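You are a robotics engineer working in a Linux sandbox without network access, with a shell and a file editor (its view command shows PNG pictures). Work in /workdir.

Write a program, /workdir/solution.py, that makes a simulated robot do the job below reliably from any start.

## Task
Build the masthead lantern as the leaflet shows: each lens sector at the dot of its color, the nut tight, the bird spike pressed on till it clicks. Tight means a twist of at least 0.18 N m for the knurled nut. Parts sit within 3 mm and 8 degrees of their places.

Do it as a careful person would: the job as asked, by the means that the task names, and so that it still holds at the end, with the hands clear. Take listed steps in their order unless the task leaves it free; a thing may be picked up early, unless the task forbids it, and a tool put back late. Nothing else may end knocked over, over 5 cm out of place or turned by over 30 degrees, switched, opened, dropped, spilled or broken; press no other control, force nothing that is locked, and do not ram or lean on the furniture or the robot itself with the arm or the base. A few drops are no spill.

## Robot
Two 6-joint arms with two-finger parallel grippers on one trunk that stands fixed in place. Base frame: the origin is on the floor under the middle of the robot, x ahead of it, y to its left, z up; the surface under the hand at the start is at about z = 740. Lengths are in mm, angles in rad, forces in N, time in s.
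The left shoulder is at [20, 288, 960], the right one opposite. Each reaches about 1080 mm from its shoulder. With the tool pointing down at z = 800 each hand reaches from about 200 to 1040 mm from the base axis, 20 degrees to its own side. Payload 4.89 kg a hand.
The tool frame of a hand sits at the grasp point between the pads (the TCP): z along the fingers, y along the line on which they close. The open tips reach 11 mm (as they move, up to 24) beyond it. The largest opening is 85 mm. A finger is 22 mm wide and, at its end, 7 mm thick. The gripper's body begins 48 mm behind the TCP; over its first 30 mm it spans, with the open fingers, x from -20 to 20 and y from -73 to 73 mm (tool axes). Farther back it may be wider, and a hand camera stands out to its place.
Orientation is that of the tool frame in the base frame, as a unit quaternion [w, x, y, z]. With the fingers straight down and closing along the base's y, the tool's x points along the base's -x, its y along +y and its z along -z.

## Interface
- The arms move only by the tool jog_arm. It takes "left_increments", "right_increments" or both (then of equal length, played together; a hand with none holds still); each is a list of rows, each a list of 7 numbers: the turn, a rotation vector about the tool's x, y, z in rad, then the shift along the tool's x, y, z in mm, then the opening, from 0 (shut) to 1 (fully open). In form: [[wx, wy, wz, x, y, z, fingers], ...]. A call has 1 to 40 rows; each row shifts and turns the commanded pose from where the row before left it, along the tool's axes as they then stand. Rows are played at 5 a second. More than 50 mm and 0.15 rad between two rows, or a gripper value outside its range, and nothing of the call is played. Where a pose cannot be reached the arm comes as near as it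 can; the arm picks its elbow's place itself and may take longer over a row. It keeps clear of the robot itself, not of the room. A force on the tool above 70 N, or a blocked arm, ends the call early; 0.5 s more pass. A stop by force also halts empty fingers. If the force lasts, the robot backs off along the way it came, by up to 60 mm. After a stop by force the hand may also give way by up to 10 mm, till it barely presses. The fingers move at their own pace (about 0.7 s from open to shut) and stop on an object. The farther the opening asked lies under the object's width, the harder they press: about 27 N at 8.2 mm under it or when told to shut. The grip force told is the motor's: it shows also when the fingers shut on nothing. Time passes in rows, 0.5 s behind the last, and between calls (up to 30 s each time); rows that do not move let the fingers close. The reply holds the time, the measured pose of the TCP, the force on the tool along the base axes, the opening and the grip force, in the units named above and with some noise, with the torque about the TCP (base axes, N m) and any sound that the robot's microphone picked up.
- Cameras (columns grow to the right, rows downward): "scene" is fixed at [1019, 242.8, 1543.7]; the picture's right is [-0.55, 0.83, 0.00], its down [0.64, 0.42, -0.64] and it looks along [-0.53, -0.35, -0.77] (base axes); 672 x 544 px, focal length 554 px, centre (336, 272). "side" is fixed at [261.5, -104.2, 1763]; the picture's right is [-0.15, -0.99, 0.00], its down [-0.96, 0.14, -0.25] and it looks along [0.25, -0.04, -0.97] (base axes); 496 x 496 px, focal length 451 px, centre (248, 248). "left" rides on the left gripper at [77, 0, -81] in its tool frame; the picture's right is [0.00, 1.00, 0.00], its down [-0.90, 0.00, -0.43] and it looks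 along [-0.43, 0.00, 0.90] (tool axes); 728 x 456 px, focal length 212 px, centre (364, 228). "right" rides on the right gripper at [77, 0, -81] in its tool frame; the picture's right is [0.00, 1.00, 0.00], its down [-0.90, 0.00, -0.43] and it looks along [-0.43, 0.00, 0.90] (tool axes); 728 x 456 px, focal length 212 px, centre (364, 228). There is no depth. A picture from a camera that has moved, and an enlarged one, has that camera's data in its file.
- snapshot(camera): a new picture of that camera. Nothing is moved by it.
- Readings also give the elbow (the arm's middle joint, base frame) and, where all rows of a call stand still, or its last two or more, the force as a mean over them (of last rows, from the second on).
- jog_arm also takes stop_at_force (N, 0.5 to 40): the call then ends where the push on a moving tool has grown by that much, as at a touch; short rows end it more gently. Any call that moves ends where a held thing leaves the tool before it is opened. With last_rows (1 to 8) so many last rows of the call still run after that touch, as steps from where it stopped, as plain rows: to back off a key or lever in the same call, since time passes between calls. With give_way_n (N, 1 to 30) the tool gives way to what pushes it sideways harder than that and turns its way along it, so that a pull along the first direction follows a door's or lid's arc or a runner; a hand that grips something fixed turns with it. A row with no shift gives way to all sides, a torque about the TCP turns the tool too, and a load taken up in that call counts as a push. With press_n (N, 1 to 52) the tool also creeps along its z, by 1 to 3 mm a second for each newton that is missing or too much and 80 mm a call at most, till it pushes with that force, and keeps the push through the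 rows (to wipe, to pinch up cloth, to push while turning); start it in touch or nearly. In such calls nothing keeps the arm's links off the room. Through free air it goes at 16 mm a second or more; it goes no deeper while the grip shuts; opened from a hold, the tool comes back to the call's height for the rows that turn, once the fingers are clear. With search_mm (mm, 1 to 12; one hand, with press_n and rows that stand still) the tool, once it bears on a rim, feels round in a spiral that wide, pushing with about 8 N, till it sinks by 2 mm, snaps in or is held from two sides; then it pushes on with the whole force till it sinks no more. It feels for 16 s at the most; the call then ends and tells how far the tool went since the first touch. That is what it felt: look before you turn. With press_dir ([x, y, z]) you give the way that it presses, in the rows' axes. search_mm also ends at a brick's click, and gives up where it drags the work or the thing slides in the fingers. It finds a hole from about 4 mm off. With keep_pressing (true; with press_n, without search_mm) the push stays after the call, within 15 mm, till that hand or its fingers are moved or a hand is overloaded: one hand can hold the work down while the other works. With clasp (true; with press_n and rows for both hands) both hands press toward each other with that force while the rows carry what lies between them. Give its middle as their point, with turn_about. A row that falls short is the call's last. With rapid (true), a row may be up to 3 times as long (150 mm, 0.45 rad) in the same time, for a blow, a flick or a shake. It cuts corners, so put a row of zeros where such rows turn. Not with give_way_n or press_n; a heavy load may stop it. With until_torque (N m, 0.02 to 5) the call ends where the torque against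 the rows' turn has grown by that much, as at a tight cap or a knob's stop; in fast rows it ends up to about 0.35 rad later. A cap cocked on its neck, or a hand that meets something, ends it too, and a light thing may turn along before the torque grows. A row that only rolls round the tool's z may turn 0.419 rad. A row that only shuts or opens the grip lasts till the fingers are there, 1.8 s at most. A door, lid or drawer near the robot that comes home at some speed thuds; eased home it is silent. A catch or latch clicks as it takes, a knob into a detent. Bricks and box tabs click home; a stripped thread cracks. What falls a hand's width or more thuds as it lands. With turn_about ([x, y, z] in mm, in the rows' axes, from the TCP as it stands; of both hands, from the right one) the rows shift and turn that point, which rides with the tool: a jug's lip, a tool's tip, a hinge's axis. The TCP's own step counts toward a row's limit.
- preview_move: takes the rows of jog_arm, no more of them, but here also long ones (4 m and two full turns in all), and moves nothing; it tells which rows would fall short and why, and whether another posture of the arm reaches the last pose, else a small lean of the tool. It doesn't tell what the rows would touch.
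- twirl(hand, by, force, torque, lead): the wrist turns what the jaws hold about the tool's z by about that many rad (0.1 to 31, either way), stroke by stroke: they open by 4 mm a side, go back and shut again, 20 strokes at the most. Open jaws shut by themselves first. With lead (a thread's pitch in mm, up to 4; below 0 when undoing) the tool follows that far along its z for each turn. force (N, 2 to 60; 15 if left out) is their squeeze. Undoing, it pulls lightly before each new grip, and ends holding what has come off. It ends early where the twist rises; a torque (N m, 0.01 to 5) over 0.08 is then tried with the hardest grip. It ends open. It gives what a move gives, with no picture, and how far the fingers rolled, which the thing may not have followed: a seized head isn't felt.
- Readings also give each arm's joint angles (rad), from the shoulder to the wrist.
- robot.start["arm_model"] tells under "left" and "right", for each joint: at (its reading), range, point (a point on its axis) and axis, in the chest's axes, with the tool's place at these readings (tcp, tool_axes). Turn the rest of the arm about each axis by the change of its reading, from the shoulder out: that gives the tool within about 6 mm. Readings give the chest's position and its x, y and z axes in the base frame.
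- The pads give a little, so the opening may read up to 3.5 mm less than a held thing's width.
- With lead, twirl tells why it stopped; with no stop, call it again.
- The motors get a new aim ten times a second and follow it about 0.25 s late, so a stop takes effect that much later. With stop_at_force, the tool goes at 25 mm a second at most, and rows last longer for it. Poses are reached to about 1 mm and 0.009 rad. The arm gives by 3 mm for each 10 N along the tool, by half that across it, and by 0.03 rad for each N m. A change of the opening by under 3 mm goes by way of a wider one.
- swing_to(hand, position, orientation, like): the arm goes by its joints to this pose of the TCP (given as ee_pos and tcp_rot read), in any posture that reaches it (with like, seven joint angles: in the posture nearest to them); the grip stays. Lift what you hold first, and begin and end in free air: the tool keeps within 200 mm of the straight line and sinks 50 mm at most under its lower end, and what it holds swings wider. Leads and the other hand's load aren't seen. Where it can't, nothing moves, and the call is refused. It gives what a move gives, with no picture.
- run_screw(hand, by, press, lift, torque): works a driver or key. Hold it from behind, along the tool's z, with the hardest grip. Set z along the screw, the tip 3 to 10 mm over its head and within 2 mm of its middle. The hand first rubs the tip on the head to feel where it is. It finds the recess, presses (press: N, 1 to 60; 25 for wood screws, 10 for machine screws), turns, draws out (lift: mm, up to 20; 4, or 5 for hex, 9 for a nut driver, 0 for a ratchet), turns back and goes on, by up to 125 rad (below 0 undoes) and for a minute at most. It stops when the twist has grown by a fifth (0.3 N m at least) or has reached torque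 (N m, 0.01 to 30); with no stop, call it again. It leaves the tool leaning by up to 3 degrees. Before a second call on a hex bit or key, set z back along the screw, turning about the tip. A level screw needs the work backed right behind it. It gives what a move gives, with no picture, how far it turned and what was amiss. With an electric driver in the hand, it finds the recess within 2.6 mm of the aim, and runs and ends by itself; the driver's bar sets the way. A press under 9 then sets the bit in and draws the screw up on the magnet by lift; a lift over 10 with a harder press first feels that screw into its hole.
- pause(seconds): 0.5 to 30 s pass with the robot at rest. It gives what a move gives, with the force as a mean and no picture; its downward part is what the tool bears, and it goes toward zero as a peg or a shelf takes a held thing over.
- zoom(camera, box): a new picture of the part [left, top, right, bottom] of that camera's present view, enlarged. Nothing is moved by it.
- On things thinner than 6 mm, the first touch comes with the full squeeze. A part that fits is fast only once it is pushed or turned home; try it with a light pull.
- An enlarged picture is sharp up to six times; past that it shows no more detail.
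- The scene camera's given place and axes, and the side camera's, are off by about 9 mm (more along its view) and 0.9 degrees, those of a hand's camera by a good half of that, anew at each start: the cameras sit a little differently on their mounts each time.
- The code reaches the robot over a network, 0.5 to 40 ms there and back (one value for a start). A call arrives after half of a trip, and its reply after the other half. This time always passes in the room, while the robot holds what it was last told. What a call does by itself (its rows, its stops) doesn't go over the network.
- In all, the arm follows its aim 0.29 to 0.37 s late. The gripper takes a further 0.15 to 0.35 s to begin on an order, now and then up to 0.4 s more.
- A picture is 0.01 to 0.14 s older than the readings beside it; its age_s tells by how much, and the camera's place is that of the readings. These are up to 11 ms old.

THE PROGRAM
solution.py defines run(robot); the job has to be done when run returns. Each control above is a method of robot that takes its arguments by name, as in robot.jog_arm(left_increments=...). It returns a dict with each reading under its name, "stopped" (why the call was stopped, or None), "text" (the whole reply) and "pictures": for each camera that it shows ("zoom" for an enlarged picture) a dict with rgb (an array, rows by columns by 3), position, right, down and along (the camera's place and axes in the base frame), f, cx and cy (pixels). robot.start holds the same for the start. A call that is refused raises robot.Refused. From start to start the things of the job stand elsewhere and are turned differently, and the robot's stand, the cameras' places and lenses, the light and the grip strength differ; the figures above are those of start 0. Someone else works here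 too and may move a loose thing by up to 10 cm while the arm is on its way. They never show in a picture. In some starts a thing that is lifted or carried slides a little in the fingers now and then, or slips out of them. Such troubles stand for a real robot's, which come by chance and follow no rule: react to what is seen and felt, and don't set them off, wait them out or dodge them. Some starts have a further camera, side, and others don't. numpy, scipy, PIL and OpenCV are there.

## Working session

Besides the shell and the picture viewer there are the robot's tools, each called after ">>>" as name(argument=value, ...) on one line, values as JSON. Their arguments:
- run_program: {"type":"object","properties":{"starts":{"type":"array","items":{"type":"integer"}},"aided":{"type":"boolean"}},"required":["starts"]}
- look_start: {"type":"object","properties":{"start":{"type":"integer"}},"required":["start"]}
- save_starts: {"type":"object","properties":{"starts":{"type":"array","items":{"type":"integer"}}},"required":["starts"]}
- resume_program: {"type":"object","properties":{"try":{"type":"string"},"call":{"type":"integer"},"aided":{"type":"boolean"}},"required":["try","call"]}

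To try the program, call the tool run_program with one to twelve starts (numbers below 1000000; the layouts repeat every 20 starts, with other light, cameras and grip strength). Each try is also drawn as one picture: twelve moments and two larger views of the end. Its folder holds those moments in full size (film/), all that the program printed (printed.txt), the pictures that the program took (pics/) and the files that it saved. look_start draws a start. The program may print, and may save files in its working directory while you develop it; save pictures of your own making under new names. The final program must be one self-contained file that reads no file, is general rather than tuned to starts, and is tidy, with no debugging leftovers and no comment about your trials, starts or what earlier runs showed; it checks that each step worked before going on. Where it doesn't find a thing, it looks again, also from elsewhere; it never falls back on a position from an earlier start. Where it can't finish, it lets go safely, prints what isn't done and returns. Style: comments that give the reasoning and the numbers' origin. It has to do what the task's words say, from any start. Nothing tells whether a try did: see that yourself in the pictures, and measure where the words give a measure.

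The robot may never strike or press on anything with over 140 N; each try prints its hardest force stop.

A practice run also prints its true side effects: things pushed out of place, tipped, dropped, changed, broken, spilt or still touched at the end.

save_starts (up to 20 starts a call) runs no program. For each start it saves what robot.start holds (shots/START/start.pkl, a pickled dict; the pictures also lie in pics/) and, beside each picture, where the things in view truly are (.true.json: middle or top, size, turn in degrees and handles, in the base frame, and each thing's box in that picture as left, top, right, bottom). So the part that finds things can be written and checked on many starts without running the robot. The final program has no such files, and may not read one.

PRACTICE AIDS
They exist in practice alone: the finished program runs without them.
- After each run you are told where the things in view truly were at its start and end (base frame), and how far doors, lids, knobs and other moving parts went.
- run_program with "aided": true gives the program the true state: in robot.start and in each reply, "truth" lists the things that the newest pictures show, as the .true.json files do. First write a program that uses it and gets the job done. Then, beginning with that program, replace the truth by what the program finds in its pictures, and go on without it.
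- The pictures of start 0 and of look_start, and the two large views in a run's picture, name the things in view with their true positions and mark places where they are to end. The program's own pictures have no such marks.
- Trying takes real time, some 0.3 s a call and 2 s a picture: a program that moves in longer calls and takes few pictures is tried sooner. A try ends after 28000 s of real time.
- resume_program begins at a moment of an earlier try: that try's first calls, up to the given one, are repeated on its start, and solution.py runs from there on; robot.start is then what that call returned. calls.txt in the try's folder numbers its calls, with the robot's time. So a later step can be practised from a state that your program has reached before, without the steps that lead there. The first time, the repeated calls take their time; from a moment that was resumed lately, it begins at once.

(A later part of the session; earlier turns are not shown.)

>>> run_program(starts=[2034,4076,6118,19,47,51,1,3,6,8,57,58], aided=true)

```text
start 2034: the program ran to its end; ended at 856 s after 420 calls; force stops 0; side effects: none; picture: runs/041_start2034/film.png
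truly, at the start (base frame, mm): lantern base middle [418.0, 109.0, 807.0], turned 99.0 degrees; red lens sector middle [295.0, 21.0, 762.0], turned 53.0 degrees; green lens sector middle [424.0, -67.0, 762.0], turned -165.0 degrees; white lens sector middle [251.0, -262.0, 762.0], turned -82.0 degrees; driver module middle [429.0, 204.0, 751.0], turned -92.0 degrees; lamp core middle [485.0, 254.0, 751.0], turned 179.0 degrees; lamp core middle [366.0, -219.0, 751.0], turned -136.0 degrees; middle deck middle [343.0, 239.0, 749.0], turned 122.0 degrees; anchor light lens middle [385.0, -151.0, 756.0], turned 95.0 degrees; lantern hood middle [611.0, 303.0, 747.0], turned -43.0 degrees; knurled nut middle [358.0, -66.0, 746.0], turned 174.0 degrees; bird spike middle [440.0, -303.0, 766.0], turned 74.0 degrees; leaflet middle [760.0, -2.0, 873.0], turned -97.0 degrees
truly, at the end (base frame, mm): lantern base middle [418.0, 110.0, 807.0], turned 99.0 degrees; red lens sector middle [426.0, 127.0, 778.0], turned 65.0 degrees; green lens sector middle [430.0, 95.0, 778.0], turned -48.0 degrees; white lens sector middle [400.0, 107.0, 778.0], turned -172.0 degrees; driver module middle [417.0, 110.0, 761.0], turned -84.0 degrees; lamp core middle [417.0, 110.0, 783.0], turned 176.0 degrees; lamp core middle [417.0, 110.0, 825.0], turned -107.0 degrees; middle deck middle [417.0, 110.0, 804.0], turned 107.0 degrees; anchor light lens middle [417.0, 110.0, 825.0], turned 118.0 degrees; lantern hood middle [417.0, 110.0, 844.0], turned -71.0 degrees; knurled nut middle [418.0, 110.0, 856.0], turned 119.0 degrees; bird spike middle [418.0, 110.0, 891.0], turned 102.0 degrees
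built 0.28
t 856 cpu 93 pics 90

start 4076: the simulator could not run this start; take another

start 6118: the simulator could not run this start; take another

start 19: the program ran to its end; ended at 441 s after 221 calls; force stops 0; side effects: none; picture: runs/041_start19/film.png
truly, at the start (base frame, mm): lantern base middle [669.0, -20.0, 807.0], turned 124.0 degrees; red lens sector middle [454.0, 101.0, 762.0], turned 106.0 degrees; green lens sector middle [453.0, -207.0, 762.0], turned 88.0 degrees; white lens sector middle [542.0, -385.0, 762.0], turned -19.0 degrees; driver module middle [512.0, 272.0, 751.0], turned 100.0 degrees; lamp core middle [567.0, 57.0, 751.0], turned 150.0 degrees; lamp core middle [543.0, -26.0, 751.0], turned 79.0 degrees; middle deck middle [462.0, -75.0, 749.0], turned -128.0 degrees; anchor light lens middle [555.0, -257.0, 756.0], turned -27.0 degrees; lantern hood middle [541.0, 147.0, 747.0], turned -134.0 degrees; knurled nut middle [582.0, -145.0, 746.0], turned -153.0 degrees; bird spike middle [640.0, -136.0, 766.0], turned -76.0 degrees
truly, at the end (base frame, mm): lantern base middle [669.0, -20.0, 807.0], turned 124.0 degrees; red lens sector middle [455.0, 114.0, 746.0], turned -7.0 degrees; green lens sector middle [453.0, -207.0, 762.0], turned 88.0 degrees; white lens sector middle [542.0, -385.0, 762.0], turned -19.0 degrees; driver module middle [669.0, -19.0, 761.0], turned 70.0 degrees; lamp core middle [567.0, 57.0, 751.0], turned 150.0 degrees; lamp core middle [669.0, -20.0, 783.0], turned 82.0 degrees; middle deck middle [462.0, -75.0, 749.0], turned -128.0 degrees; anchor light lens middle [555.0, -257.0, 756.0], turned -27.0 degrees; lantern hood middle [541.0, 147.0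, 747.0], turned -134.0 degrees; knurled nut middle [582.0, -145.0, 746.0], turned -153.0 degrees; bird spike middle [640.0, -136.0, 766.0], turned -76.0 degrees
Trouble the red sector is nowhere to be seen
t 441 cpu 100 pics 76

start 47: the simulator could not run this start; take another

start 51: the simulator could not run this start; take another

start 1: the program did not end by itself; ended at 89 s after 59 calls; force stops 0; side effects: none; picture: runs/041_start1/film.png
truly, at the start (base frame, mm): lantern base middle [554.0, 111.0, 807.0], turned -66.0 degrees; red lens sector middle [466.0, 214.0, 762.0], turned 172.0 degrees; green lens sector middle [394.0, -62.0, 762.0], turned 71.0 degrees; white lens sector middle [515.0, -84.0, 762.0], turned 61.0 degrees; driver module middle [422.0, 21.0, 751.0], turned 57.0 degrees; lamp core middle [525.0, -7.0, 751.0], turned -78.0 degrees; lamp core middle [363.0, -273.0, 751.0], turned -32.0 degrees; middle deck middle [454.0, 302.0, 749.0], turned 57.0 degrees; anchor light lens middle [552.0, -173.0, 756.0], turned 105.0 degrees; lantern hood middle [642.0, 333.0, 747.0], turned 97.0 degrees; knurled nut middle [680.0, -35.0, 746.0], turned -27.0 degrees; bird spike middle [679.0, 41.0, 766.0], turned -65.0 degrees; leaflet middle [849.0, 76.0, 873.0], turned -99.0 degrees
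truly, at the end (base frame, mm): lantern base middle [554.0, 111.0, 807.0], turned -66.0 degrees; red lens sector middle [466.0, 214.0, 762.0], turned 172.0 degrees; green lens sector middle [394.0, -62.0, 762.0], turned 71.0 degrees; white lens sector middle [515.0, -84.0, 762.0], turned 61.0 degrees; driver module middle [422.0, 21.0, 751.0], turned 57.0 degrees; lamp core middle [525.0, -7.0, 751.0], turned -78.0 degrees; lamp core middle [363.0, -273.0, 751.0], turned -32.0 degrees; middle deck middle [454.0, 302.0, 749.0], turned 57.0 degrees; anchor light lens middle [552.0, -173.0, 756.0], turned 105.0 degrees; lantern hood middle [642.0, 333.0, 747.0], turned 97.0 degrees; knurled nut middle [680.0, -35.0, 746.0], turned -27.0 degrees; bird spike middle [679.0, 41.0, 766.0], turned -65.0 degrees; leaflet middle [849.0, 76.0, 873.0], turned -99.0 degrees

start 3: the program ran to its end; ended at 937 s after 425 calls; force stops 0; side effects: none; picture: runs/041_start3/film.png
truly, at the start (base frame, mm): lantern base middle [571.0, 155.0, 807.0], turned 177.0 degrees; red lens sector middle [570.0, 253.0, 762.0], turned -36.0 degrees; green lens sector middle [457.0, -98.0, 762.0], turned -164.0 degrees; white lens sector middle [470.0, -167.0, 762.0], turned -127.0 degrees; driver module middle [728.0, 54.0, 751.0], turned -116.0 degrees; lamp core middle [411.0, 250.0, 751.0], turned 25.0 degrees; lamp core middle [623.0, -179.0, 751.0], turned 179.0 degrees; middle deck middle [456.0, 371.0, 749.0], turned 4.0 degrees; anchor light lens middle [565.0, -27.0, 756.0], turned 171.0 degrees; lantern hood middle [437.0, 170.0, 747.0], turned 97.0 degrees; knurled nut middle [530.0, 60.0, 746.0], turned 21.0 degrees; bird spike middle [752.0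, -119.0, 766.0], turned -117.0 degrees; leaflet middle [880.0, -26.0, 873.0], turned -89.0 degrees
truly, at the end (base frame, mm): lantern base middle [574.0, 148.0, 807.0], turned 179.0 degrees; red lens sector middle [557.0, 160.0, 778.0], turned 146.0 degrees; green lens sector middle [591.0, 160.0, 778.0], turned 33.0 degrees; white lens sector middle [574.0, 130.0, 778.0], turned -91.0 degrees; driver module middle [574.0, 148.0, 761.0], turned -105.0 degrees; lamp core middle [574.0, 148.0, 825.0], turned 9.0 degrees; lamp core middle [574.0, 148.0, 783.0], turned -158.0 degrees; middle deck middle [574.0, 148.0, 804.0], turned -23.0 degrees; anchor light lens middle [574.0, 147.0, 825.0], turned -172.0 degrees; lantern hood middle [574.0, 148.0, 844.0], turned 99.0 degrees; knurled nut middle [574.0, 148.0, 856.0], turned -16.0 degrees; bird spike middle [574.0, 148.0, 891.0], turned -132.0 degrees
built 0.28
t 937 cpu 86 pics 92

start 6: the program ran to its end; ended at 981 s after 468 calls; force stops 0; side effects: none; picture: runs/041_start6/film.png
truly, at the start (base frame, mm): lantern base middle [285.0, 187.0, 807.0], turned -145.0 degrees; red lens sector middle [480.0, 213.0, 762.0], turned 24.0 degrees; green lens sector middle [447.0, -95.0, 762.0], turned -114.0 degrees; white lens sector middle [397.0, -158.0, 762.0], turned 32.0 degrees; driver module middle [414.0, 14.0, 751.0], turned 12.0 degrees; lamp core middle [499.0, 295.0, 751.0], turned -1.0 degrees; lamp core middle [309.0, 89.0, 751.0], turned 28.0 degrees; middle deck middle [343.0, 365.0, 749.0], turned 114.0 degrees; anchor light lens middle [354.0, -50.0, 756.0], turned -100.0 degrees; lantern hood middle [575.0, 185.0, 747.0], turned 155.0 degrees; knurled nut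 middle [530.0, 58.0, 746.0], turned -138.0 degrees; bird spike middle [484.0, -139.0, 766.0], turned 58.0 degrees; leaflet middle [798.0, 205.0, 873.0], turned -93.0 degrees
truly, at the end (base frame, mm): lantern base middle [285.0, 187.0, 807.0], turned -144.0 degrees; red lens sector middle [265.0, 185.0, 778.0], turned -177.0 degrees; green lens sector middle [293.0, 206.0, 778.0], turned 68.0 degrees; white lens sector middle [296.0, 173.0, 778.0], turned -54.0 degrees; driver module middle [286.0, 187.0, 761.0], turned 37.0 degrees; lamp core middle [286.0, 187.0, 783.0], turned 4.0 degrees; lamp core middle [285.0, 187.0, 825.0], turned 20.0 degrees; middle deck middle [285.0, 187.0, 804.0], turned 107.0 degrees; anchor light lens middle [285.0, 187.0, 825.0], turned -78.0 degrees; lantern hood middle [285.0, 187.0, 844.0], turned 171.0 degrees; knurled nut middle [285.0, 187.0, 856.0], turned 159.0 degrees; bird spike middle [285.0, 187.0, 891.0], turned 79.0 degrees
built 0.28
t 981 cpu 88 pics 94

start 8: the program ran to its end; ended at 1061 s after 473 calls; force stops 0; side effects: none; picture: runs/041_start8/film.png
truly, at the start (base frame, mm): lantern base middle [508.0, 44.0, 807.0], turned -27.0 degrees; red lens sector middle [371.0, 137.0, 762.0], turned 88.0 degrees; green lens sector middle [291.0, -77.0, 762.0], turned 139.0 degrees; white lens sector middle [292.0, -136.0, 762.0], turned -78.0 degrees; driver module middle [474.0, 152.0, 751.0], turned -130.0 degrees; lamp core middle [247.0, 214.0, 751.0], turned 174.0 degrees; lamp core middle [260.0, 7.0, 751.0], turned 7.0 degrees; middle deck middle [235.0, 120.0, 749.0], turned 9.0 degrees; anchor light lens middle [446.0, -148.0, 756.0], turned 47.0 degrees; lantern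 hood middle [495.0, 395.0, 747.0], turned 139.0 degrees; knurled nut middle [602.0, -137.0, 746.0], turned 143.0 degrees; bird spike middle [379.0, -126.0, 766.0], turned 172.0 degrees; leaflet middle [744.0, 131.0, 873.0], turned -86.0 degrees
truly, at the end (base frame, mm): lantern base middle [508.0, 44.0, 807.0], turned -27.0 degrees; red lens sector middle [517.0, 27.0, 778.0], turned -59.0 degrees; green lens sector middle [488.0, 42.0, 778.0], turned -175.0 degrees; white lens sector middle [515.0, 60.0, 778.0], turned 63.0 degrees; driver module middle [508.0, 44.0, 761.0], turned -135.0 degrees; lamp core middle [508.0, 44.0, 783.0], turned 143.0 degrees; lamp core middle [507.0, 44.0, 825.0], turned -7.0 degrees; middle deck middle [508.0, 44.0, 804.0], turned -13.0 degrees; anchor light lens middle [508.0, 44.0, 825.0], turned 60.0 degrees; lantern hood middle [507.0, 44.0, 844.0], turned 95.0 degrees; knurled nut middle [508.0, 44.0, 856.0], turned 75.0 degrees; bird spike middle [508.0, 44.0, 891.0], turned -178.0 degrees
built 0.27
t 1061 cpu 98 pics 103

start 57: the simulator could not run this start; take another

start 58: the program ran to its end; ended at 861 s after 409 calls; force stops 0; side effects: none; picture: runs/041_start58/film.png
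truly, at the start (base frame, mm): lantern base middle [515.0, 174.0, 807.0], turned 147.0 degrees; red lens sector middle [315.0, -47.0, 762.0], turned -62.0 degrees; green lens sector middle [248.0, 18.0, 762.0], turned 73.0 degrees; white lens sector middle [294.0, -147.0, 762.0], turned 156.0 degrees; driver module middle [298.0, 266.0, 751.0], turned -91.0 degrees; lamp core middle [460.0, 334.0, 751.0], turned 171.0 degrees; lamp core middle [323.0, 18.0, 751.0], turned 81.0 degrees; middle deck middle [348.0, 398.0, 749.0], turned -147.0 degrees; anchor light lens middle [409.0, -68.0, 756.0], turned 125.0 degrees; lantern hood middle [390.0, 119.0, 747.0], turned -91.0 degrees; knurled nut middle [468.0, 5.0, 746.0], turned -44.0 degrees; bird spike middle [582.0, -176.0, 766.0], turned -143.0 degrees; leaflet middle [761.0, 54.0, 873.0], turned -86.0 degrees
truly, at the end (base frame, mm): lantern base middle [525.0, 155.0, 807.0], turned 158.0 degrees; red lens sector middle [514.0, 171.0, 778.0], turned 125.0 degrees; green lens sector middle [544.0, 158.0, 778.0], turned 11.0 degrees; white lens sector middle [519.0, 138.0, 778.0], turned -112.0 degrees; driver module middle [525.0, 155.0, 761.0], turned -98.0 degrees; lamp core middle [525.0, 155.0, 783.0], turned 165.0 degrees; lamp core middle [525.0, 155.0, 825.0], turned 102.0 degrees; middle deck middle [525.0, 155.0, 804.0], turned 162.0 degrees; anchor light lens middle [524.0, 154.0, 825.0], turned 49.0 degrees; lantern hood middle [525.0, 155.0, 844.0], turned 169.0 degrees; knurled nut middle [525.0, 155.0, 859.0], turned -29.0 degrees; bird spike middle [582.0, -176.0, 766.0], turned -143.0 degrees
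Trouble nut time
t 861 cpu 93 pics 90
```

```bash
cp /workdir/dev/final_v1.py /workdir/solution.py
```

```text
(no output)
```

```bash
cd /workdir/runs; for d in 041*; do echo $d $(stat -c '%z' $d/film.png 2>/dev/null| cut -c12-19) $(ls $d | head -3); done; cat 041_start1/printed.txt; cd ../dev; python lg.py 041_start58 560 870 '' nut | grep -v -E 'feel_tw.*roll|preview' | cut -c1-175 | head -120
```

```text
041_start1 17:10:32 calls.txt film film.png
041_start19 17:22:57 calls.txt film film.png
041_start2034 17:42:06 calls.txt film film.png
041_start3 17:41:52 calls.txt film film.png
041_start4076 i001.jpg i002.jpg i003.jpg
041_start47 i001.jpg i002.jpg i003.jpg
041_start51 i001.jpg i002.jpg i003.jpg
041_start57 i001.jpg i002.jpg i003.jpg
041_start58 17:38:20 calls.txt film film.png
041_start6 17:43:00 calls.txt film film.png
041_start6118 i001.jpg i002.jpg i003.jpg
041_start8 17:42:33 calls.txt film film.png
561.1 hood:thread_/settle l [514.2,175.3,898.7] F[0.1,0.8,-0.1] w57.5 [468.0,5.0,746.0] y-44.0 t0
562.7 hood:thread_/settle l [514.2,175.4,898.9] F[0.1,0.7,-0.1] w57.5 [468.0,5.0,746.0] y-44.0 t0
564.4 hood:thread_/settle l [514.3,174.2,899.8] F[0.4,-0.7,0.3] w57.5 [468.0,5.0,746.0] y-44.0 t0
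566.0 hood:thread_/settle l [515.0,175.4,898.7] F[-0.3,-0.2,-1.6] w57.5 [468.0,5.0,746.0] y-44.0 t0
568.9 hood:thread_/touch l [515.0,174.2,858.7] F[-0.9,-0.9,0.5] w57.5 row 10 : [468.0,5.0,746.0] y-44.0 t0
568.9 hood: #thread_on_rod True 97.4
570.7 hood:let_go/grip l [515.0,174.2,858.7] F[0.0,0.6,-0.4] w66.4 [468.0,5.0,746.0] y-44.0 t0
572.4 hood:let_go/back_of l [514.8,174.2,882.6] F[0.1,-0.3,0.0] w66.4 [468.0,5.0,746.0] y-44.0 t0
574.5 hood:go_and_/travel l [515.2,175.2,944.1] F[-0.1,0.4,0.6] w85.3 [468.0,5.0,746.0] y-44.0 t0
574.5 hood:inspect/track_b i077.jpg [468.0,5.0,746.0] y-44.0 t0
574.5 hood:check_s/inspect #track_base True [515.4 174.6 740.1] y57.3 zz1.00
574.5 hood:review/check_s #out_of_seat hood off 0.3
574.5 hood:review #take_back hood False
574.5 nut:plan/can_vis every row is in reach [468.0,5.0,746.0] y-44.0 t0
574.5 nut:fetch #plan left [469. 6. 766.] [-32. 0.] w42 tilt0 mount
580.0 nut:fetch/travel l [467.1,5.9,825.9] F[-0.4,0.0,-0.5] w42.2 [468.0,5.0,746.0] y-44.0 t0
580.0 nut:fetch/recogni i078.jpg [468.0,5.0,746.0] y-44.0 t0
580.0 nut:recogni/sightin #detect nut 0.92 [468.5 5.4 740.1] y0.0 zz1.00
583.8 nut:take/settle l [467.3,6.2,777.0] F[0.2,0.5,-1.2] w42.2 [468.0,5.0,746.0] y-44.0 t0
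585.4 nut:take/settle l [467.2,6.1,777.2] F[-0.9,1.0,0.2] w42.2 [468.0,5.0,746.0] y-44.0 t0
587.0 nut:take/settle l [468.5,5.8,777.2] F[0.7,0.7,1.1] w42.2 [468.0,5.0,746.0] y-44.0 t0
588.7 nut:take/touch l [468.7,5.7,766.3] F[-0.8,-0.1,0.2] w42.2 [468.0,5.0,746.0] y-44.0 t0
590.8 nut:take/grip l [468.7,5.6,766.4] F[0.5,-1.2,0.2] w25.3 [468.0,6.0,746.0] y-45.0 t0
590.8 nut:fetch #take True
594.1 nut:hover_o/travel l [518.0,173.6,913.5] F[0.5,0.2,0.7] w25.3 [517.0,174.0,893.0] y-26.0 t0
594.1 nut:hover_o/track_b i079.jpg [517.0,174.0,893.0] y-26.0 t0
594.1 nut:hover_o #track_base True [515.3 174.4 740.1] y57.2 zz1.00
594.1 nut:hover_o/measure i080.jpg [517.0,174.0,893.0] y-26.0 t0
594.1 nut:hover_o #measure_hold [ 0.26 -0.04 26.03] [517.6 173.6 887.5] y18.5 zz1.00
596.8 nut:thread_/settle l [515.4,174.2,904.2] F[0.4,0.3,-1.1] w25.3 [515.0,174.0,883.0] y-26.0 t0
598.8 nut:thread_/touch l [515.3,174.5,883.3] F[0.1,-0.3,2.1] w25.3 row 7 : [515.0,174.0,862.0] y-26.0 t0
598.8 nut: #thread_on_rod True 117.1
600.5 nut:let_go/grip l [515.3,174.5,883.3] F[1.1,0.3,-0.9] w34.5 [515.0,174.0,862.0] y-26.0 t0
602.2 nut:let_go/back_of l [515.7,174.8,908.2] F[-1.0,-0.5,-0.3] w34.5 [515.0,174.0,862.0] y-26.0 t0
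604.0 nut:go_and_/travel l [514.7,174.6,944.8] F[0.0,-0.9,0.2] w84.9 [515.0,174.0,862.0] y-26.0 t0
604.0 nut:inspect/track_b i081.jpg [515.0,174.0,862.0] y-26.0 t0
604.0 nut:check_s/inspect #track_base True [515.3 175. 740.1] y57.2 zz1.00
604.0 nut:review/check_s #out_of_seat nut off 6.2
604.0 nut:review #take_back nut False
610.8 :park/travel l [660.7,520.7,1268.7] F[0.1,-0.5,0.3] w84.9 [515.0,174.0,862.0] y-26.0 t0
618.3 :go_and_/travel r [513.6,174.3,943.2] F[0.4,0.1,-0.9] w85.3 [515.0,174.0,862.0] y-26.0 t0
618.3 :inspect/track_b i082.jpg [515.0,174.0,862.0] y-26.0 t0
618.3 :hold_ba/inspect #track_base True [514.7 174.8 740.1] y57.5 zz1.00
618.3 :hold_ba/can_vis every row is in reach [515.0,174.0,862.0] y-26.0 t0
624.9 :hold_ba/travel l [463.2,263.1,852.5] F[-0.6,0.6,0.2] w66.5 [515.0,174.0,862.0] y-26.0 t0
626.6 :go_and_/travel r [515.5,174.8,945.4] F[-0.4,-0.6,-0.3] w85.3 [515.0,174.0,862.0] y-26.0 t0
626.6 :inspect/track_b i083.jpg [515.0,174.0,862.0] y-26.0 t0
626.6 :hold_ba/inspect #track_base True [514.8 174.8 740.1] y57.5 zz1.00
629.1 :tighten/hold_ba l [491.9,213.5,794.6] F[0.0,0.0,-0.2] w66.5 [515.0,174.0,862.0] y-26.0 t0
631.5 :hold_ba/touch l [501.8,195.6,773.8] F[0.1,-0.1,0.6] w66.5 [515.0,174.0,862.0] y-26.0 t0
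633.0 :hold_ba/touch l [501.8,195.7,766.0] F[0.7,0.4,1.0] w66.5 row 4 : [515.0,174.0,862.0] y-26.0 t0
636.1 :hold_ba/press_d l [500.2,198.9,761.5] F[-5.0,7.8,21.8] w73.8 [515.0,175.0,862.0] y-26.0 t0
636.1 :tighten/track_b i084.jpg [515.0,175.0,862.0] y-26.0 t0
636.1 :tighten #track_base True [515. 175. 740.1] y57.6 zz1.00
638.5 :tighten r [514.7,175.5,900.2] F[0.6,-0.6,-0.5] w38.2 [515.0,174.0,862.0] y-26.0 t0
640.6 :take_nu/grip r [514.9,175.2,901.1] F[0.9,-1.0,0.8] w36.6 [515.0,174.0,862.0] y-26.0 t0
642.7 :take_nu/roll r [515.2,175.4,900.8] F[0.0,0.1,0.2] w36.6 [515.0,174.0,862.0] y-26.0 t0
644.7 :take_nu/settle r [515.2,175.1,877.7] F[0.4,-0.7,-0.1] w36.6 [515.0,174.0,862.0] y-26.0 t0
647.5 :take_nu/grip r [515.3,173.7,878.0] F[-0.1,-4.4,0.9] w26.1 [515.0,174.0,862.0] y-26.0 t0
650.6 :run_dow/roll r [515.8,173.6,877.6] F[0.3,-6.7,0.0] w26.1 [516.0,174.0,862.0] y105.0 t0
653.3 :take_nu/grip r [515.5,173.0,877.5] F[-0.8,-0.1,-0.6] w35.3 [516.0,173.0,862.0] y104.0 t0
657.0 :take_nu/roll r [514.6,175.7,878.5] F[-0.1,0.0,0.3] w35.3 [516.0,173.0,862.0] y104.0 t0
659.0 :take_nu/grip r [515.1,173.5,878.6] F[-1.2,-4.3,0.1] w25.8 [517.0,173.0,862.0] y105.0 t0
662.0 :run_dow/roll r [516.4,173.1,878.1] F[1.2,-4.6,-0.2] w25.3 [516.0,174.0,862.0] y-119.0 t1
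664.8 :take_nu/grip r [516.3,172.3,877.5] F[-0.5,0.5,-0.3] w36.5 [517.0,172.0,861.0] y-119.0 t0
667.8 :take_nu/roll r [515.4,175.7,879.0] F[-0.1,-0.5,-0.9] w36.5 [517.0,172.0,861.0] y-119.0 t0
669.1 :take_nu/settle r [514.8,174.2,877.1] F[0.0,0.0,-0.6] w36.5 [517.0,172.0,861.0] y-120.0 t0
670.7 :take_nu/settle r [514.8,174.5,877.4] F[-1.9,-0.5,0.0] w36.5 [517.0,172.0,861.0] y-120.0 t0
672.4 :take_nu/settle r [514.8,175.0,877.6] F[0.2,0.5,0.5] w36.5 [517.0,172.0,861.0] y-120.0 t0
674.2 :take_nu/grip r [514.7,173.2,877.7] F[-1.2,-4.9,-0.8] w25.6 [517.0,172.0,861.0] y-119.0 t0
677.2 :run_dow/roll r [516.1,173.2,878.0] F[1.9,-4.9,1.3] w25.6 [515.0,176.0,862.0] y10.0 t2
679.6 :take_nu/grip r [516.0,173.4,878.1] F[-0.5,0.4,-0.4] w35.6 [517.0,171.0,860.0] y11.0 t0
683.0 :take_nu/roll r [515.5,175.2,878.3] F[-1.2,0.4,0.5] w35.6 [517.0,171.0,860.0] y15.0 t0
684.8 :take_nu/grip r [514.8,172.9,878.3] F[-3.6,-6.2,2.3] w25.5 [518.0,171.0,861.0] y15.0 t0
687.9 :run_dow/roll r [515.7,172.8,879.8] F[0.9,-6.9,3.2] w25.3 [514.0,177.0,863.0] y152.0 t4
690.6 :take_nu/grip r [515.4,171.5,879.5] F[-0.1,0.6,0.1] w36.3 [518.0,169.0,860.0] y154.0 t0
693.7 :take_nu/roll r [515.2,175.7,878.2] F[-0.3,-0.8,-0.3] w36.3 [518.0,169.0,860.0] y-146.0 t0
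696.1 :take_nu/grip r [515.1,173.3,877.2] F[-0.4,-4.3,0.0] w26.1 [520.0,171.0,861.0] y-144.0 t1
699.2 :run_dow/roll r [516.1,172.1,879.4] F[0.9,-9.0,4.0] w26.1 [515.0,177.0,863.0] y-13.0 t5
702.1 :take_nu/grip r [516.6,170.6,879.0] F[-0.8,-0.6,-0.5] w36.0 [519.0,166.0,859.0] y-11.0 t0
705.1 :take_nu/roll r [515.1,174.7,878.1] F[-0.5,-2.9,0.7] w36.3 [521.0,166.0,860.0] y95.0 t1
707.2 :take_nu/grip r [515.2,174.2,879.2] F[-1.1,-4.3,3.7] w26.1 [523.0,171.0,862.0] y96.0 t3
710.2 :run_dow/roll r [516.6,171.8,882.2] F[-0.3,-9.7,7.9] w26.0 [514.0,180.0,864.0] y-133.0 t8
713.6 :take_nu/grip r [516.8,171.2,881.9] F[-0.5,0.5,0.4] w35.9 [520.0,164.0,859.0] y-133.0 t0
715.9 :take_nu/roll r [517.6,173.8,881.8] F[1.3,1.3,-0.3] w35.9 row 9 : the held thing left the tool [521.0,154.0,862.0] y-24.0 t3
719.5 :take_nu/settle r [513.6,174.6,877.7] F[-2.0,-0.5,0.6] w36.5 [527.0,159.0,859.0] y-25.0 t0
721.1 :take_nu/settle r [514.7,175.2,878.6] F[-2.6,-1.3,1.5] w36.5 [528.0,159.0,860.0] y-24.0 t0
722.8 :take_nu/settle r [514.2,175.3,878.3] F[-2.1,-0.4,1.5] w36.5 [527.0,159.0,859.0] y-24.0 t0
724.5 :take_nu/settle r [515.1,174.8,878.1] F[-2.5,-1.8,2.0] w36.5 [528.0,159.0,860.0] y-24.0 t0
726.3 :take_nu/grip r [515.0,174.7,878.4] F[-1.7,-1.1,0.5] w21.4 [533.0,162.0,861.0] y-26.0 t3
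728.2 :take_nu/grip r [515.1,174.9,877.5] F[-2.4,-0.3,-0.8] w36.8 [528.0,159.0,860.0] y-24.0 t1
729.2 :take_nu/roll r [514.2,174.9,877.4] F[-1.5,-0.1,-0.5] w36.8 [528.0,159.0,860.0] y-24.0 t1
731.3 :take_nu/grip r [514.6,174.8,878.5] F[-2.7,-2.0,1.7] w22.0 [533.0,162.0,861.0] y-26.0 t3
733.1 :take_nu/grip r [515.1,175.0,877.4] F[-2.0,-1.5,0.1] w35.8 [529.0,159.0,860.0] y-25.0 t1
734.2 :take_nu/roll r [515.1,175.0,877.4] F[-2.3,-0.2,-1.0] w35.8 [529.0,159.0,860.0] y-25.0 t1
736.2 :take_nu/grip r [514.7,174.1,878.5] F[-2.4,-0.9,1.0] w21.5 [533.0,163.0,861.0] y-27.0 t3
738.1 :take_nu/grip r [514.9,174.5,877.3] F[-1.6,-0.5,-1.0] w36.6 [529.0,159.0,860.0] y-25.0 t1
739.1 :take_nu/roll r [514.9,174.4,877.3] F[-1.9,0.1,-0.6] w36.6 [529.0,160.0,860.0] y-25.0 t1
741.0 :take_nu/grip r [515.2,174.5,878.3] F[-2.3,-2.1,2.6] w22.0 [533.0,162.0,861.0] y-28.0 t3
742.8 :take_nu/grip r [515.3,174.8,877.4] F[-2.3,-0.4,-0.5] w36.2 [530.0,159.0,860.0] y-27.0 t1
743.9 :take_nu/roll r [515.3,174.8,877.4] F[-1.7,-0.6,-0.2] w36.2 [530.0,159.0,860.0] y-27.0 t1
745.9 :take_nu/grip r [514.4,175.1,878.3] F[-1.8,1.5,1.7] w0.1 [533.0,158.0,861.0] y-42.0 t2
748.0 :take_nu/grip r [515.1,174.7,876.9] F[-2.7,0.5,-1.3] w36.2 [530.0,159.0,860.0] y-26.0 t1
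749.0 :take_nu/roll r [515.1,174.7,876.9] F[-0.7,0.2,-0.4] w36.2 [530.0,159.0,860.0] y-26.0 t1
750.9 :take_nu/grip r [515.2,174.3,878.7] F[-2.8,-2.1,2.2] w22.6 [533.0,163.0,862.0] y-26.0 t4
753.2 :take_nu/grip r [515.0,174.3,878.6] F[-2.5,-0.2,-1.6] w36.3 [529.0,159.0,860.0] y-26.0 t1
754.2 :take_nu/roll r [515.0,174.3,878.6] F[-2.0,-1.1,-1.2] w36.3 [529.0,159.0,860.0] y-26.0 t1
756.4 :take_nu/grip r [515.2,174.4,879.2] F[-3.4,-2.1,1.1] w21.6 [534.0,162.0,862.0] y-27.0 t3
758.0 :take_nu/grip r [514.9,174.5,878.6] F[-0.4,-1.2,-0.1] w36.5 [529.0,159.0,860.0] y-25.0 t1
759.1 :take_nu/roll r [515.3,174.0,878.5] F[-1.7,0.0,0.9] w36.5 [530.0,159.0,860.0] y-25.0 t1
761.1 :take_nu/grip r [515.1,175.2,877.9] F[-3.2,0.3,0.2] w0.1 [532.0,157.0,861.0] y-44.0 t3
763.1 :take_nu/grip r [514.8,174.1,878.0] F[-2.4,-0.8,0.1] w35.6 [530.0,158.0,860.0] y-30.0 t2
764.2 :take_nu/roll r [514.8,174.1,878.0] F[-0.9,-1.0,-1.4] w35.6 [530.0,158.0,860.0] y-30.0 t2
766.0 :take_nu/grip r [515.0,174.4,879.2] F[-2.1,-1.0,2.7] w21.6 [533.0,162.0,862.0] y-33.0 t4
767.9 :take_nu/grip r [515.3,174.9,878.2] F[-1.8,0.9,-0.5] w36.3 [530.0,157.0,861.0] y-32.0 t2
768.9 :take_nu/roll r [515.3,174.8,878.2] F[-1.6,-0.3,-0.4] w36.3 [530.0,157.0,860.0] y-32.0 t2
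770.8 :take_nu/grip r [514.5,174.0,878.7] F[-3.1,-1.4,2.0] w21.6 [533.0,160.0,862.0] y-37.0 t3
772.6 :take_nu/grip r [514.7,174.8,877.8] F[-1.8,1.3,-0.8] w35.9 [530.0,157.0,861.0] y-36.0 t2
773.7 :take_nu/roll r [514.7,174.8,877.8] F[-2.3,0.1,-1.0] w35.9 [530.0,157.0,860.0] y-35.0 t2
775.7 :take_nu/grip r [515.6,174.5,878.5] F[-1.6,1.8,0.4] w0.0 [529.0,154.0,860.0] y-51.0 t2
```

```bash
cd /workdir/dev; python lg.py 041_start19 235 441 '' red | grep -v -E 'travel|preview|settle' | cut -c1-220 | head -70
```

```text
242.9 red:take/touch r [454.4,101.5,802.0] F[0.0,0.2,0.7] w57.9 [454.0,101.0,762.0] y106.0 t0
244.2 red:fetch/take r [454.7,101.8,800.9] F[0.0,0.1,-0.6] w57.9 [454.0,101.0,762.0] y106.0 t0
246.1 red:take/grip r [454.7,101.8,801.0] F[-0.2,-0.6,0.5] w41.2 [455.0,101.0,762.0] y106.0 t0
246.1 red:fetch #take True
248.7 red: The red sector slipped from the fingers.
250.8 red:let_go/grip r [551.2,72.5,900.0] F[-0.2,0.7,0.2] w57.5 [455.0,114.0,746.0] y-7.0 t90
252.5 red:let_go/back_of r [551.6,71.9,924.8] F[-0.2,0.0,-0.6] w57.5 [455.0,114.0,746.0] y-7.0 t90
256.5 red:wide_vi/look_fr i044.jpg [455.0,114.0,746.0] y-7.0 t90
256.5 red:search/sightin #detect red 0.73 [449. 93. 766.2] y-6.8 zz0.00; 0.70 [450.9 92.8 766.2] y171.9 zz0.00
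260.9 red:look_cl/recogni i045.jpg [455.0,114.0,746.0] y-7.0 t90
260.9 red:recogni/sightin #detect red 0.47 [445.8 93. 766.2] y-7.3 zz-0.00; 0.42 [446.3 92.8 766.3] y172.4 zz-0.00
266.4 red:wide_vi/look_fr i046.jpg [455.0,114.0,746.0] y-7.0 t90
266.4 red:search/sightin #detect red 0.74 [450.6 92.8 766.2] y-6.7 zz0.00; 0.72 [448.1 93.1 766.2] y-7.0 zz-0.00
270.2 red:wide_vi/look_fr i047.jpg [455.0,114.0,746.0] y-7.0 t90
270.2 red:search/sightin #detect red 0.74 [448.4 92.8 766.2] y-6.8 zz0.00; 0.64 [449.9 92.5 766.3] y171.7 zz0.00
274.3 red:wide_vi/look_fr i048.jpg [455.0,114.0,746.0] y-7.0 t90
277.4 red:wide_vi/look_fr i049.jpg [455.0,114.0,746.0] y-7.0 t90
277.4 red:search/sightin #detect red 0.77 [450.3 92.5 766.2] y-7.3 zz-0.00; 0.74 [449.1 92.4 766.2] y-7.2 zz0.00
282.2 red:survey/look_fr i050.jpg [455.0,114.0,746.0] y-7.0 t90
285.7 red:survey/look_fr i051.jpg [455.0,114.0,746.0] y-7.0 t90
289.1 red:survey/look_fr i052.jpg [455.0,114.0,746.0] y-7.0 t90
293.0 red:survey/look_fr i053.jpg [455.0,114.0,746.0] y-7.0 t90
296.8 red:survey/look_fr i054.jpg [455.0,114.0,746.0] y-7.0 t90
300.1 red:survey/look_fr i055.jpg [455.0,114.0,746.0] y-7.0 t90
308.8 red:survey/look_fr i056.jpg [455.0,114.0,746.0] y-7.0 t90
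312.6 red:survey/look_fr i057.jpg [455.0,114.0,746.0] y-7.0 t90
316.0 red:survey/look_fr i058.jpg [455.0,114.0,746.0] y-7.0 t90
319.9 red:survey/look_fr i059.jpg [455.0,114.0,746.0] y-7.0 t90
323.3 red:survey/look_fr i060.jpg [455.0,114.0,746.0] y-7.0 t90
326.6 red:survey/look_fr i061.jpg [455.0,114.0,746.0] y-7.0 t90
326.6 red:take_st/identif #detect green 0.65 [ 452.6 -226.9 740.3] y88.1 zz1.00; 0.37 [ 459.9 -226.4 740.3] y87.8 zz1.00
326.6 red:take_st/identif #detect anchor 0.48 [459. -78.3 740.3] y0.0 zz1.00; 0.46 [459.9 -78. 740.3] y0.0 zz1.00
326.6 red:take_st/identif #detect deck 0.79 [462.6 -74.5 740.3] y0.0 zz1.00
326.6 red:take_st/identif #detect white 0.48 [453.9 -80.6 740.3] y-156.0 zz1.00
326.6 red:take_st/identif #detect spike 0.49 [ 640.9 -135.9 740.3] y0.0 zz1.00
326.6 red:take_st/identif #detect core 0.33 [ 643.1 -138.4 740.3] y0.0 zz1.00; 0.31 [ 537.2 -386.2 740.3] y0.0 zz1.00
326.6 red:take_st/identif #detect anchor 0.84 [ 555. -256.5 740.3] y0.0 zz1.00
326.6 red:take_st/identif #detect deck 0.59 [462. -74.2 740.3] y0.0 zz1.00; 0.39 [ 553.2 -255.1 740.3] y0.0 zz1.00
326.6 red:take_st/identif #detect nut 0.73 [ 582. -144.7 740.3] y0.0 zz1.00
326.6 red:take_st/identif #detect white 0.78 [ 554.4 -256.6 740.3] y87.6 zz1.00; 0.78 [ 524.7 -378.8 740.3] y-18.7 zz1.00
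326.6 red:take_st/identif #detect core 0.33 [693.2 -47.4 740.3] y0.0 zz1.00
326.6 red:take_st/identif #detect white 0.42 [ 832.3 -152.6 740.3] y-129.7 zz1.00; 0.38 [693.1 -27.1 740.3] y41.4 zz1.00
326.6 red:take_st/identif #detect spike 0.32 [ 538.3 -377.3 740.3] y0.0 zz1.00
326.6 red:take_st/identif #detect anchor 0.49 [ 555.5 -256.6 740.3] y0.0 zz1.00
326.6 red:take_st/identif #detect white 0.75 [ 525.2 -378.6 740.3] y-19.9 zz1.00; 0.55 [ 554.9 -262.4 740.3] y-107.4 zz1.00
326.6 red:take_st/identif #detect hood 0.47 [541.1 146.9 740.3] y0.0 zz1.00
326.6 red:take_st/identif #detect white 0.43 [446.3 -58.6 740.3] y85.3 zz1.00; 0.39 [518.2 155.1 740.3] y174.5 zz1.00
326.6 red:take_st/identif #detect hood 0.73 [541.6 146.7 740.3] y0.0 zz1.00; 0.36 [656.3 -4. 740.3] y0.0 zz1.00
326.6 red:take_st/identif #detect core 0.81 [567.4 57.1 740.3] y0.0 zz1.00; 0.33 [696.1 8.9 740.3] y0.0 zz1.00
326.6 red:take_st/identif #detect white 0.45 [644.5 14.7 740.3] y149.2 zz1.00; 0.36 [638.7 0.8 740.3] y143.7 zz1.00
326.6 red:take_st/identif #detect core 0.38 [898.1 718.5 740.3] y0.0 zz1.00
326.6 red:search_/take_st #identify red None; green [ 453. -207. 762.]; white [ 542. -385. 762.]; deck [463. -75. 750.]; core [567. 57. 751.]; anchor [ 555. -257. 757.]; hood [542. 147. 747.]; nut [ 582. -145. 746.]; spi
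326.6 red:search/sightin #detect red 0.67 [455.2 91.9 766.2] y171.6 zz-0.00; 0.65 [448.6 92.5 766.2] y-6.2 zz0.00
326.6 red:search/sightin #detect red 0.49 [448.4 92.7 766.2] y-7.2 zz-0.00; 0.45 [449.9 92.4 766.2] y-7.6 zz-0.00
341.0 red:survey/look_fr i062.jpg [455.0,114.0,746.0] y-7.0 t90
344.4 red:survey/look_fr i063.jpg [455.0,114.0,746.0] y-7.0 t90
348.1 red:survey/look_fr i064.jpg [455.0,114.0,746.0] y-7.0 t90
351.9 red:survey/look_fr i065.jpg [455.0,114.0,746.0] y-7.0 t90
355.3 red:survey/look_fr i066.jpg [455.0,114.0,746.0] y-7.0 t90
358.0 red:survey/look_fr i067.jpg [455.0,114.0,746.0] y-7.0 t90
368.5 red:survey/look_fr i068.jpg [455.0,114.0,746.0] y-7.0 t90
371.9 red:survey/look_fr i069.jpg [455.0,114.0,746.0] y-7.0 t90
375.3 red:survey/look_fr i070.jpg [455.0,114.0,746.0] y-7.0 t90
379.2 red:survey/look_fr i071.jpg [455.0,114.0,746.0] y-7.0 t90
382.5 red:survey/look_fr i072.jpg [455.0,114.0,746.0] y-7.0 t90
385.6 red:survey/look_fr i073.jpg [455.0,114.0,746.0] y-7.0 t90
385.6 red:take_st/identif #detect hood 0.66 [541.6 147.4 740.3] y0.0 zz1.00; 0.32 [652.3 -7.5 740.3] y0.0 zz1.00
385.6 red:take_st/identif #detect spike 0.40 [ 632.5 -127.8 740.3] y0.0 zz1.00; 0.33 [566.7 57.5 740.3] y0.0 zz1.00
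385.6 red:take_st/identif #detect core 0.75 [567.6 57.3 740.3] y0.0 zz1.00
385.6 red:take_st/identif #detect anchor 0.47 [462.8 -65. 740.3] y0.0 zz1.00
```

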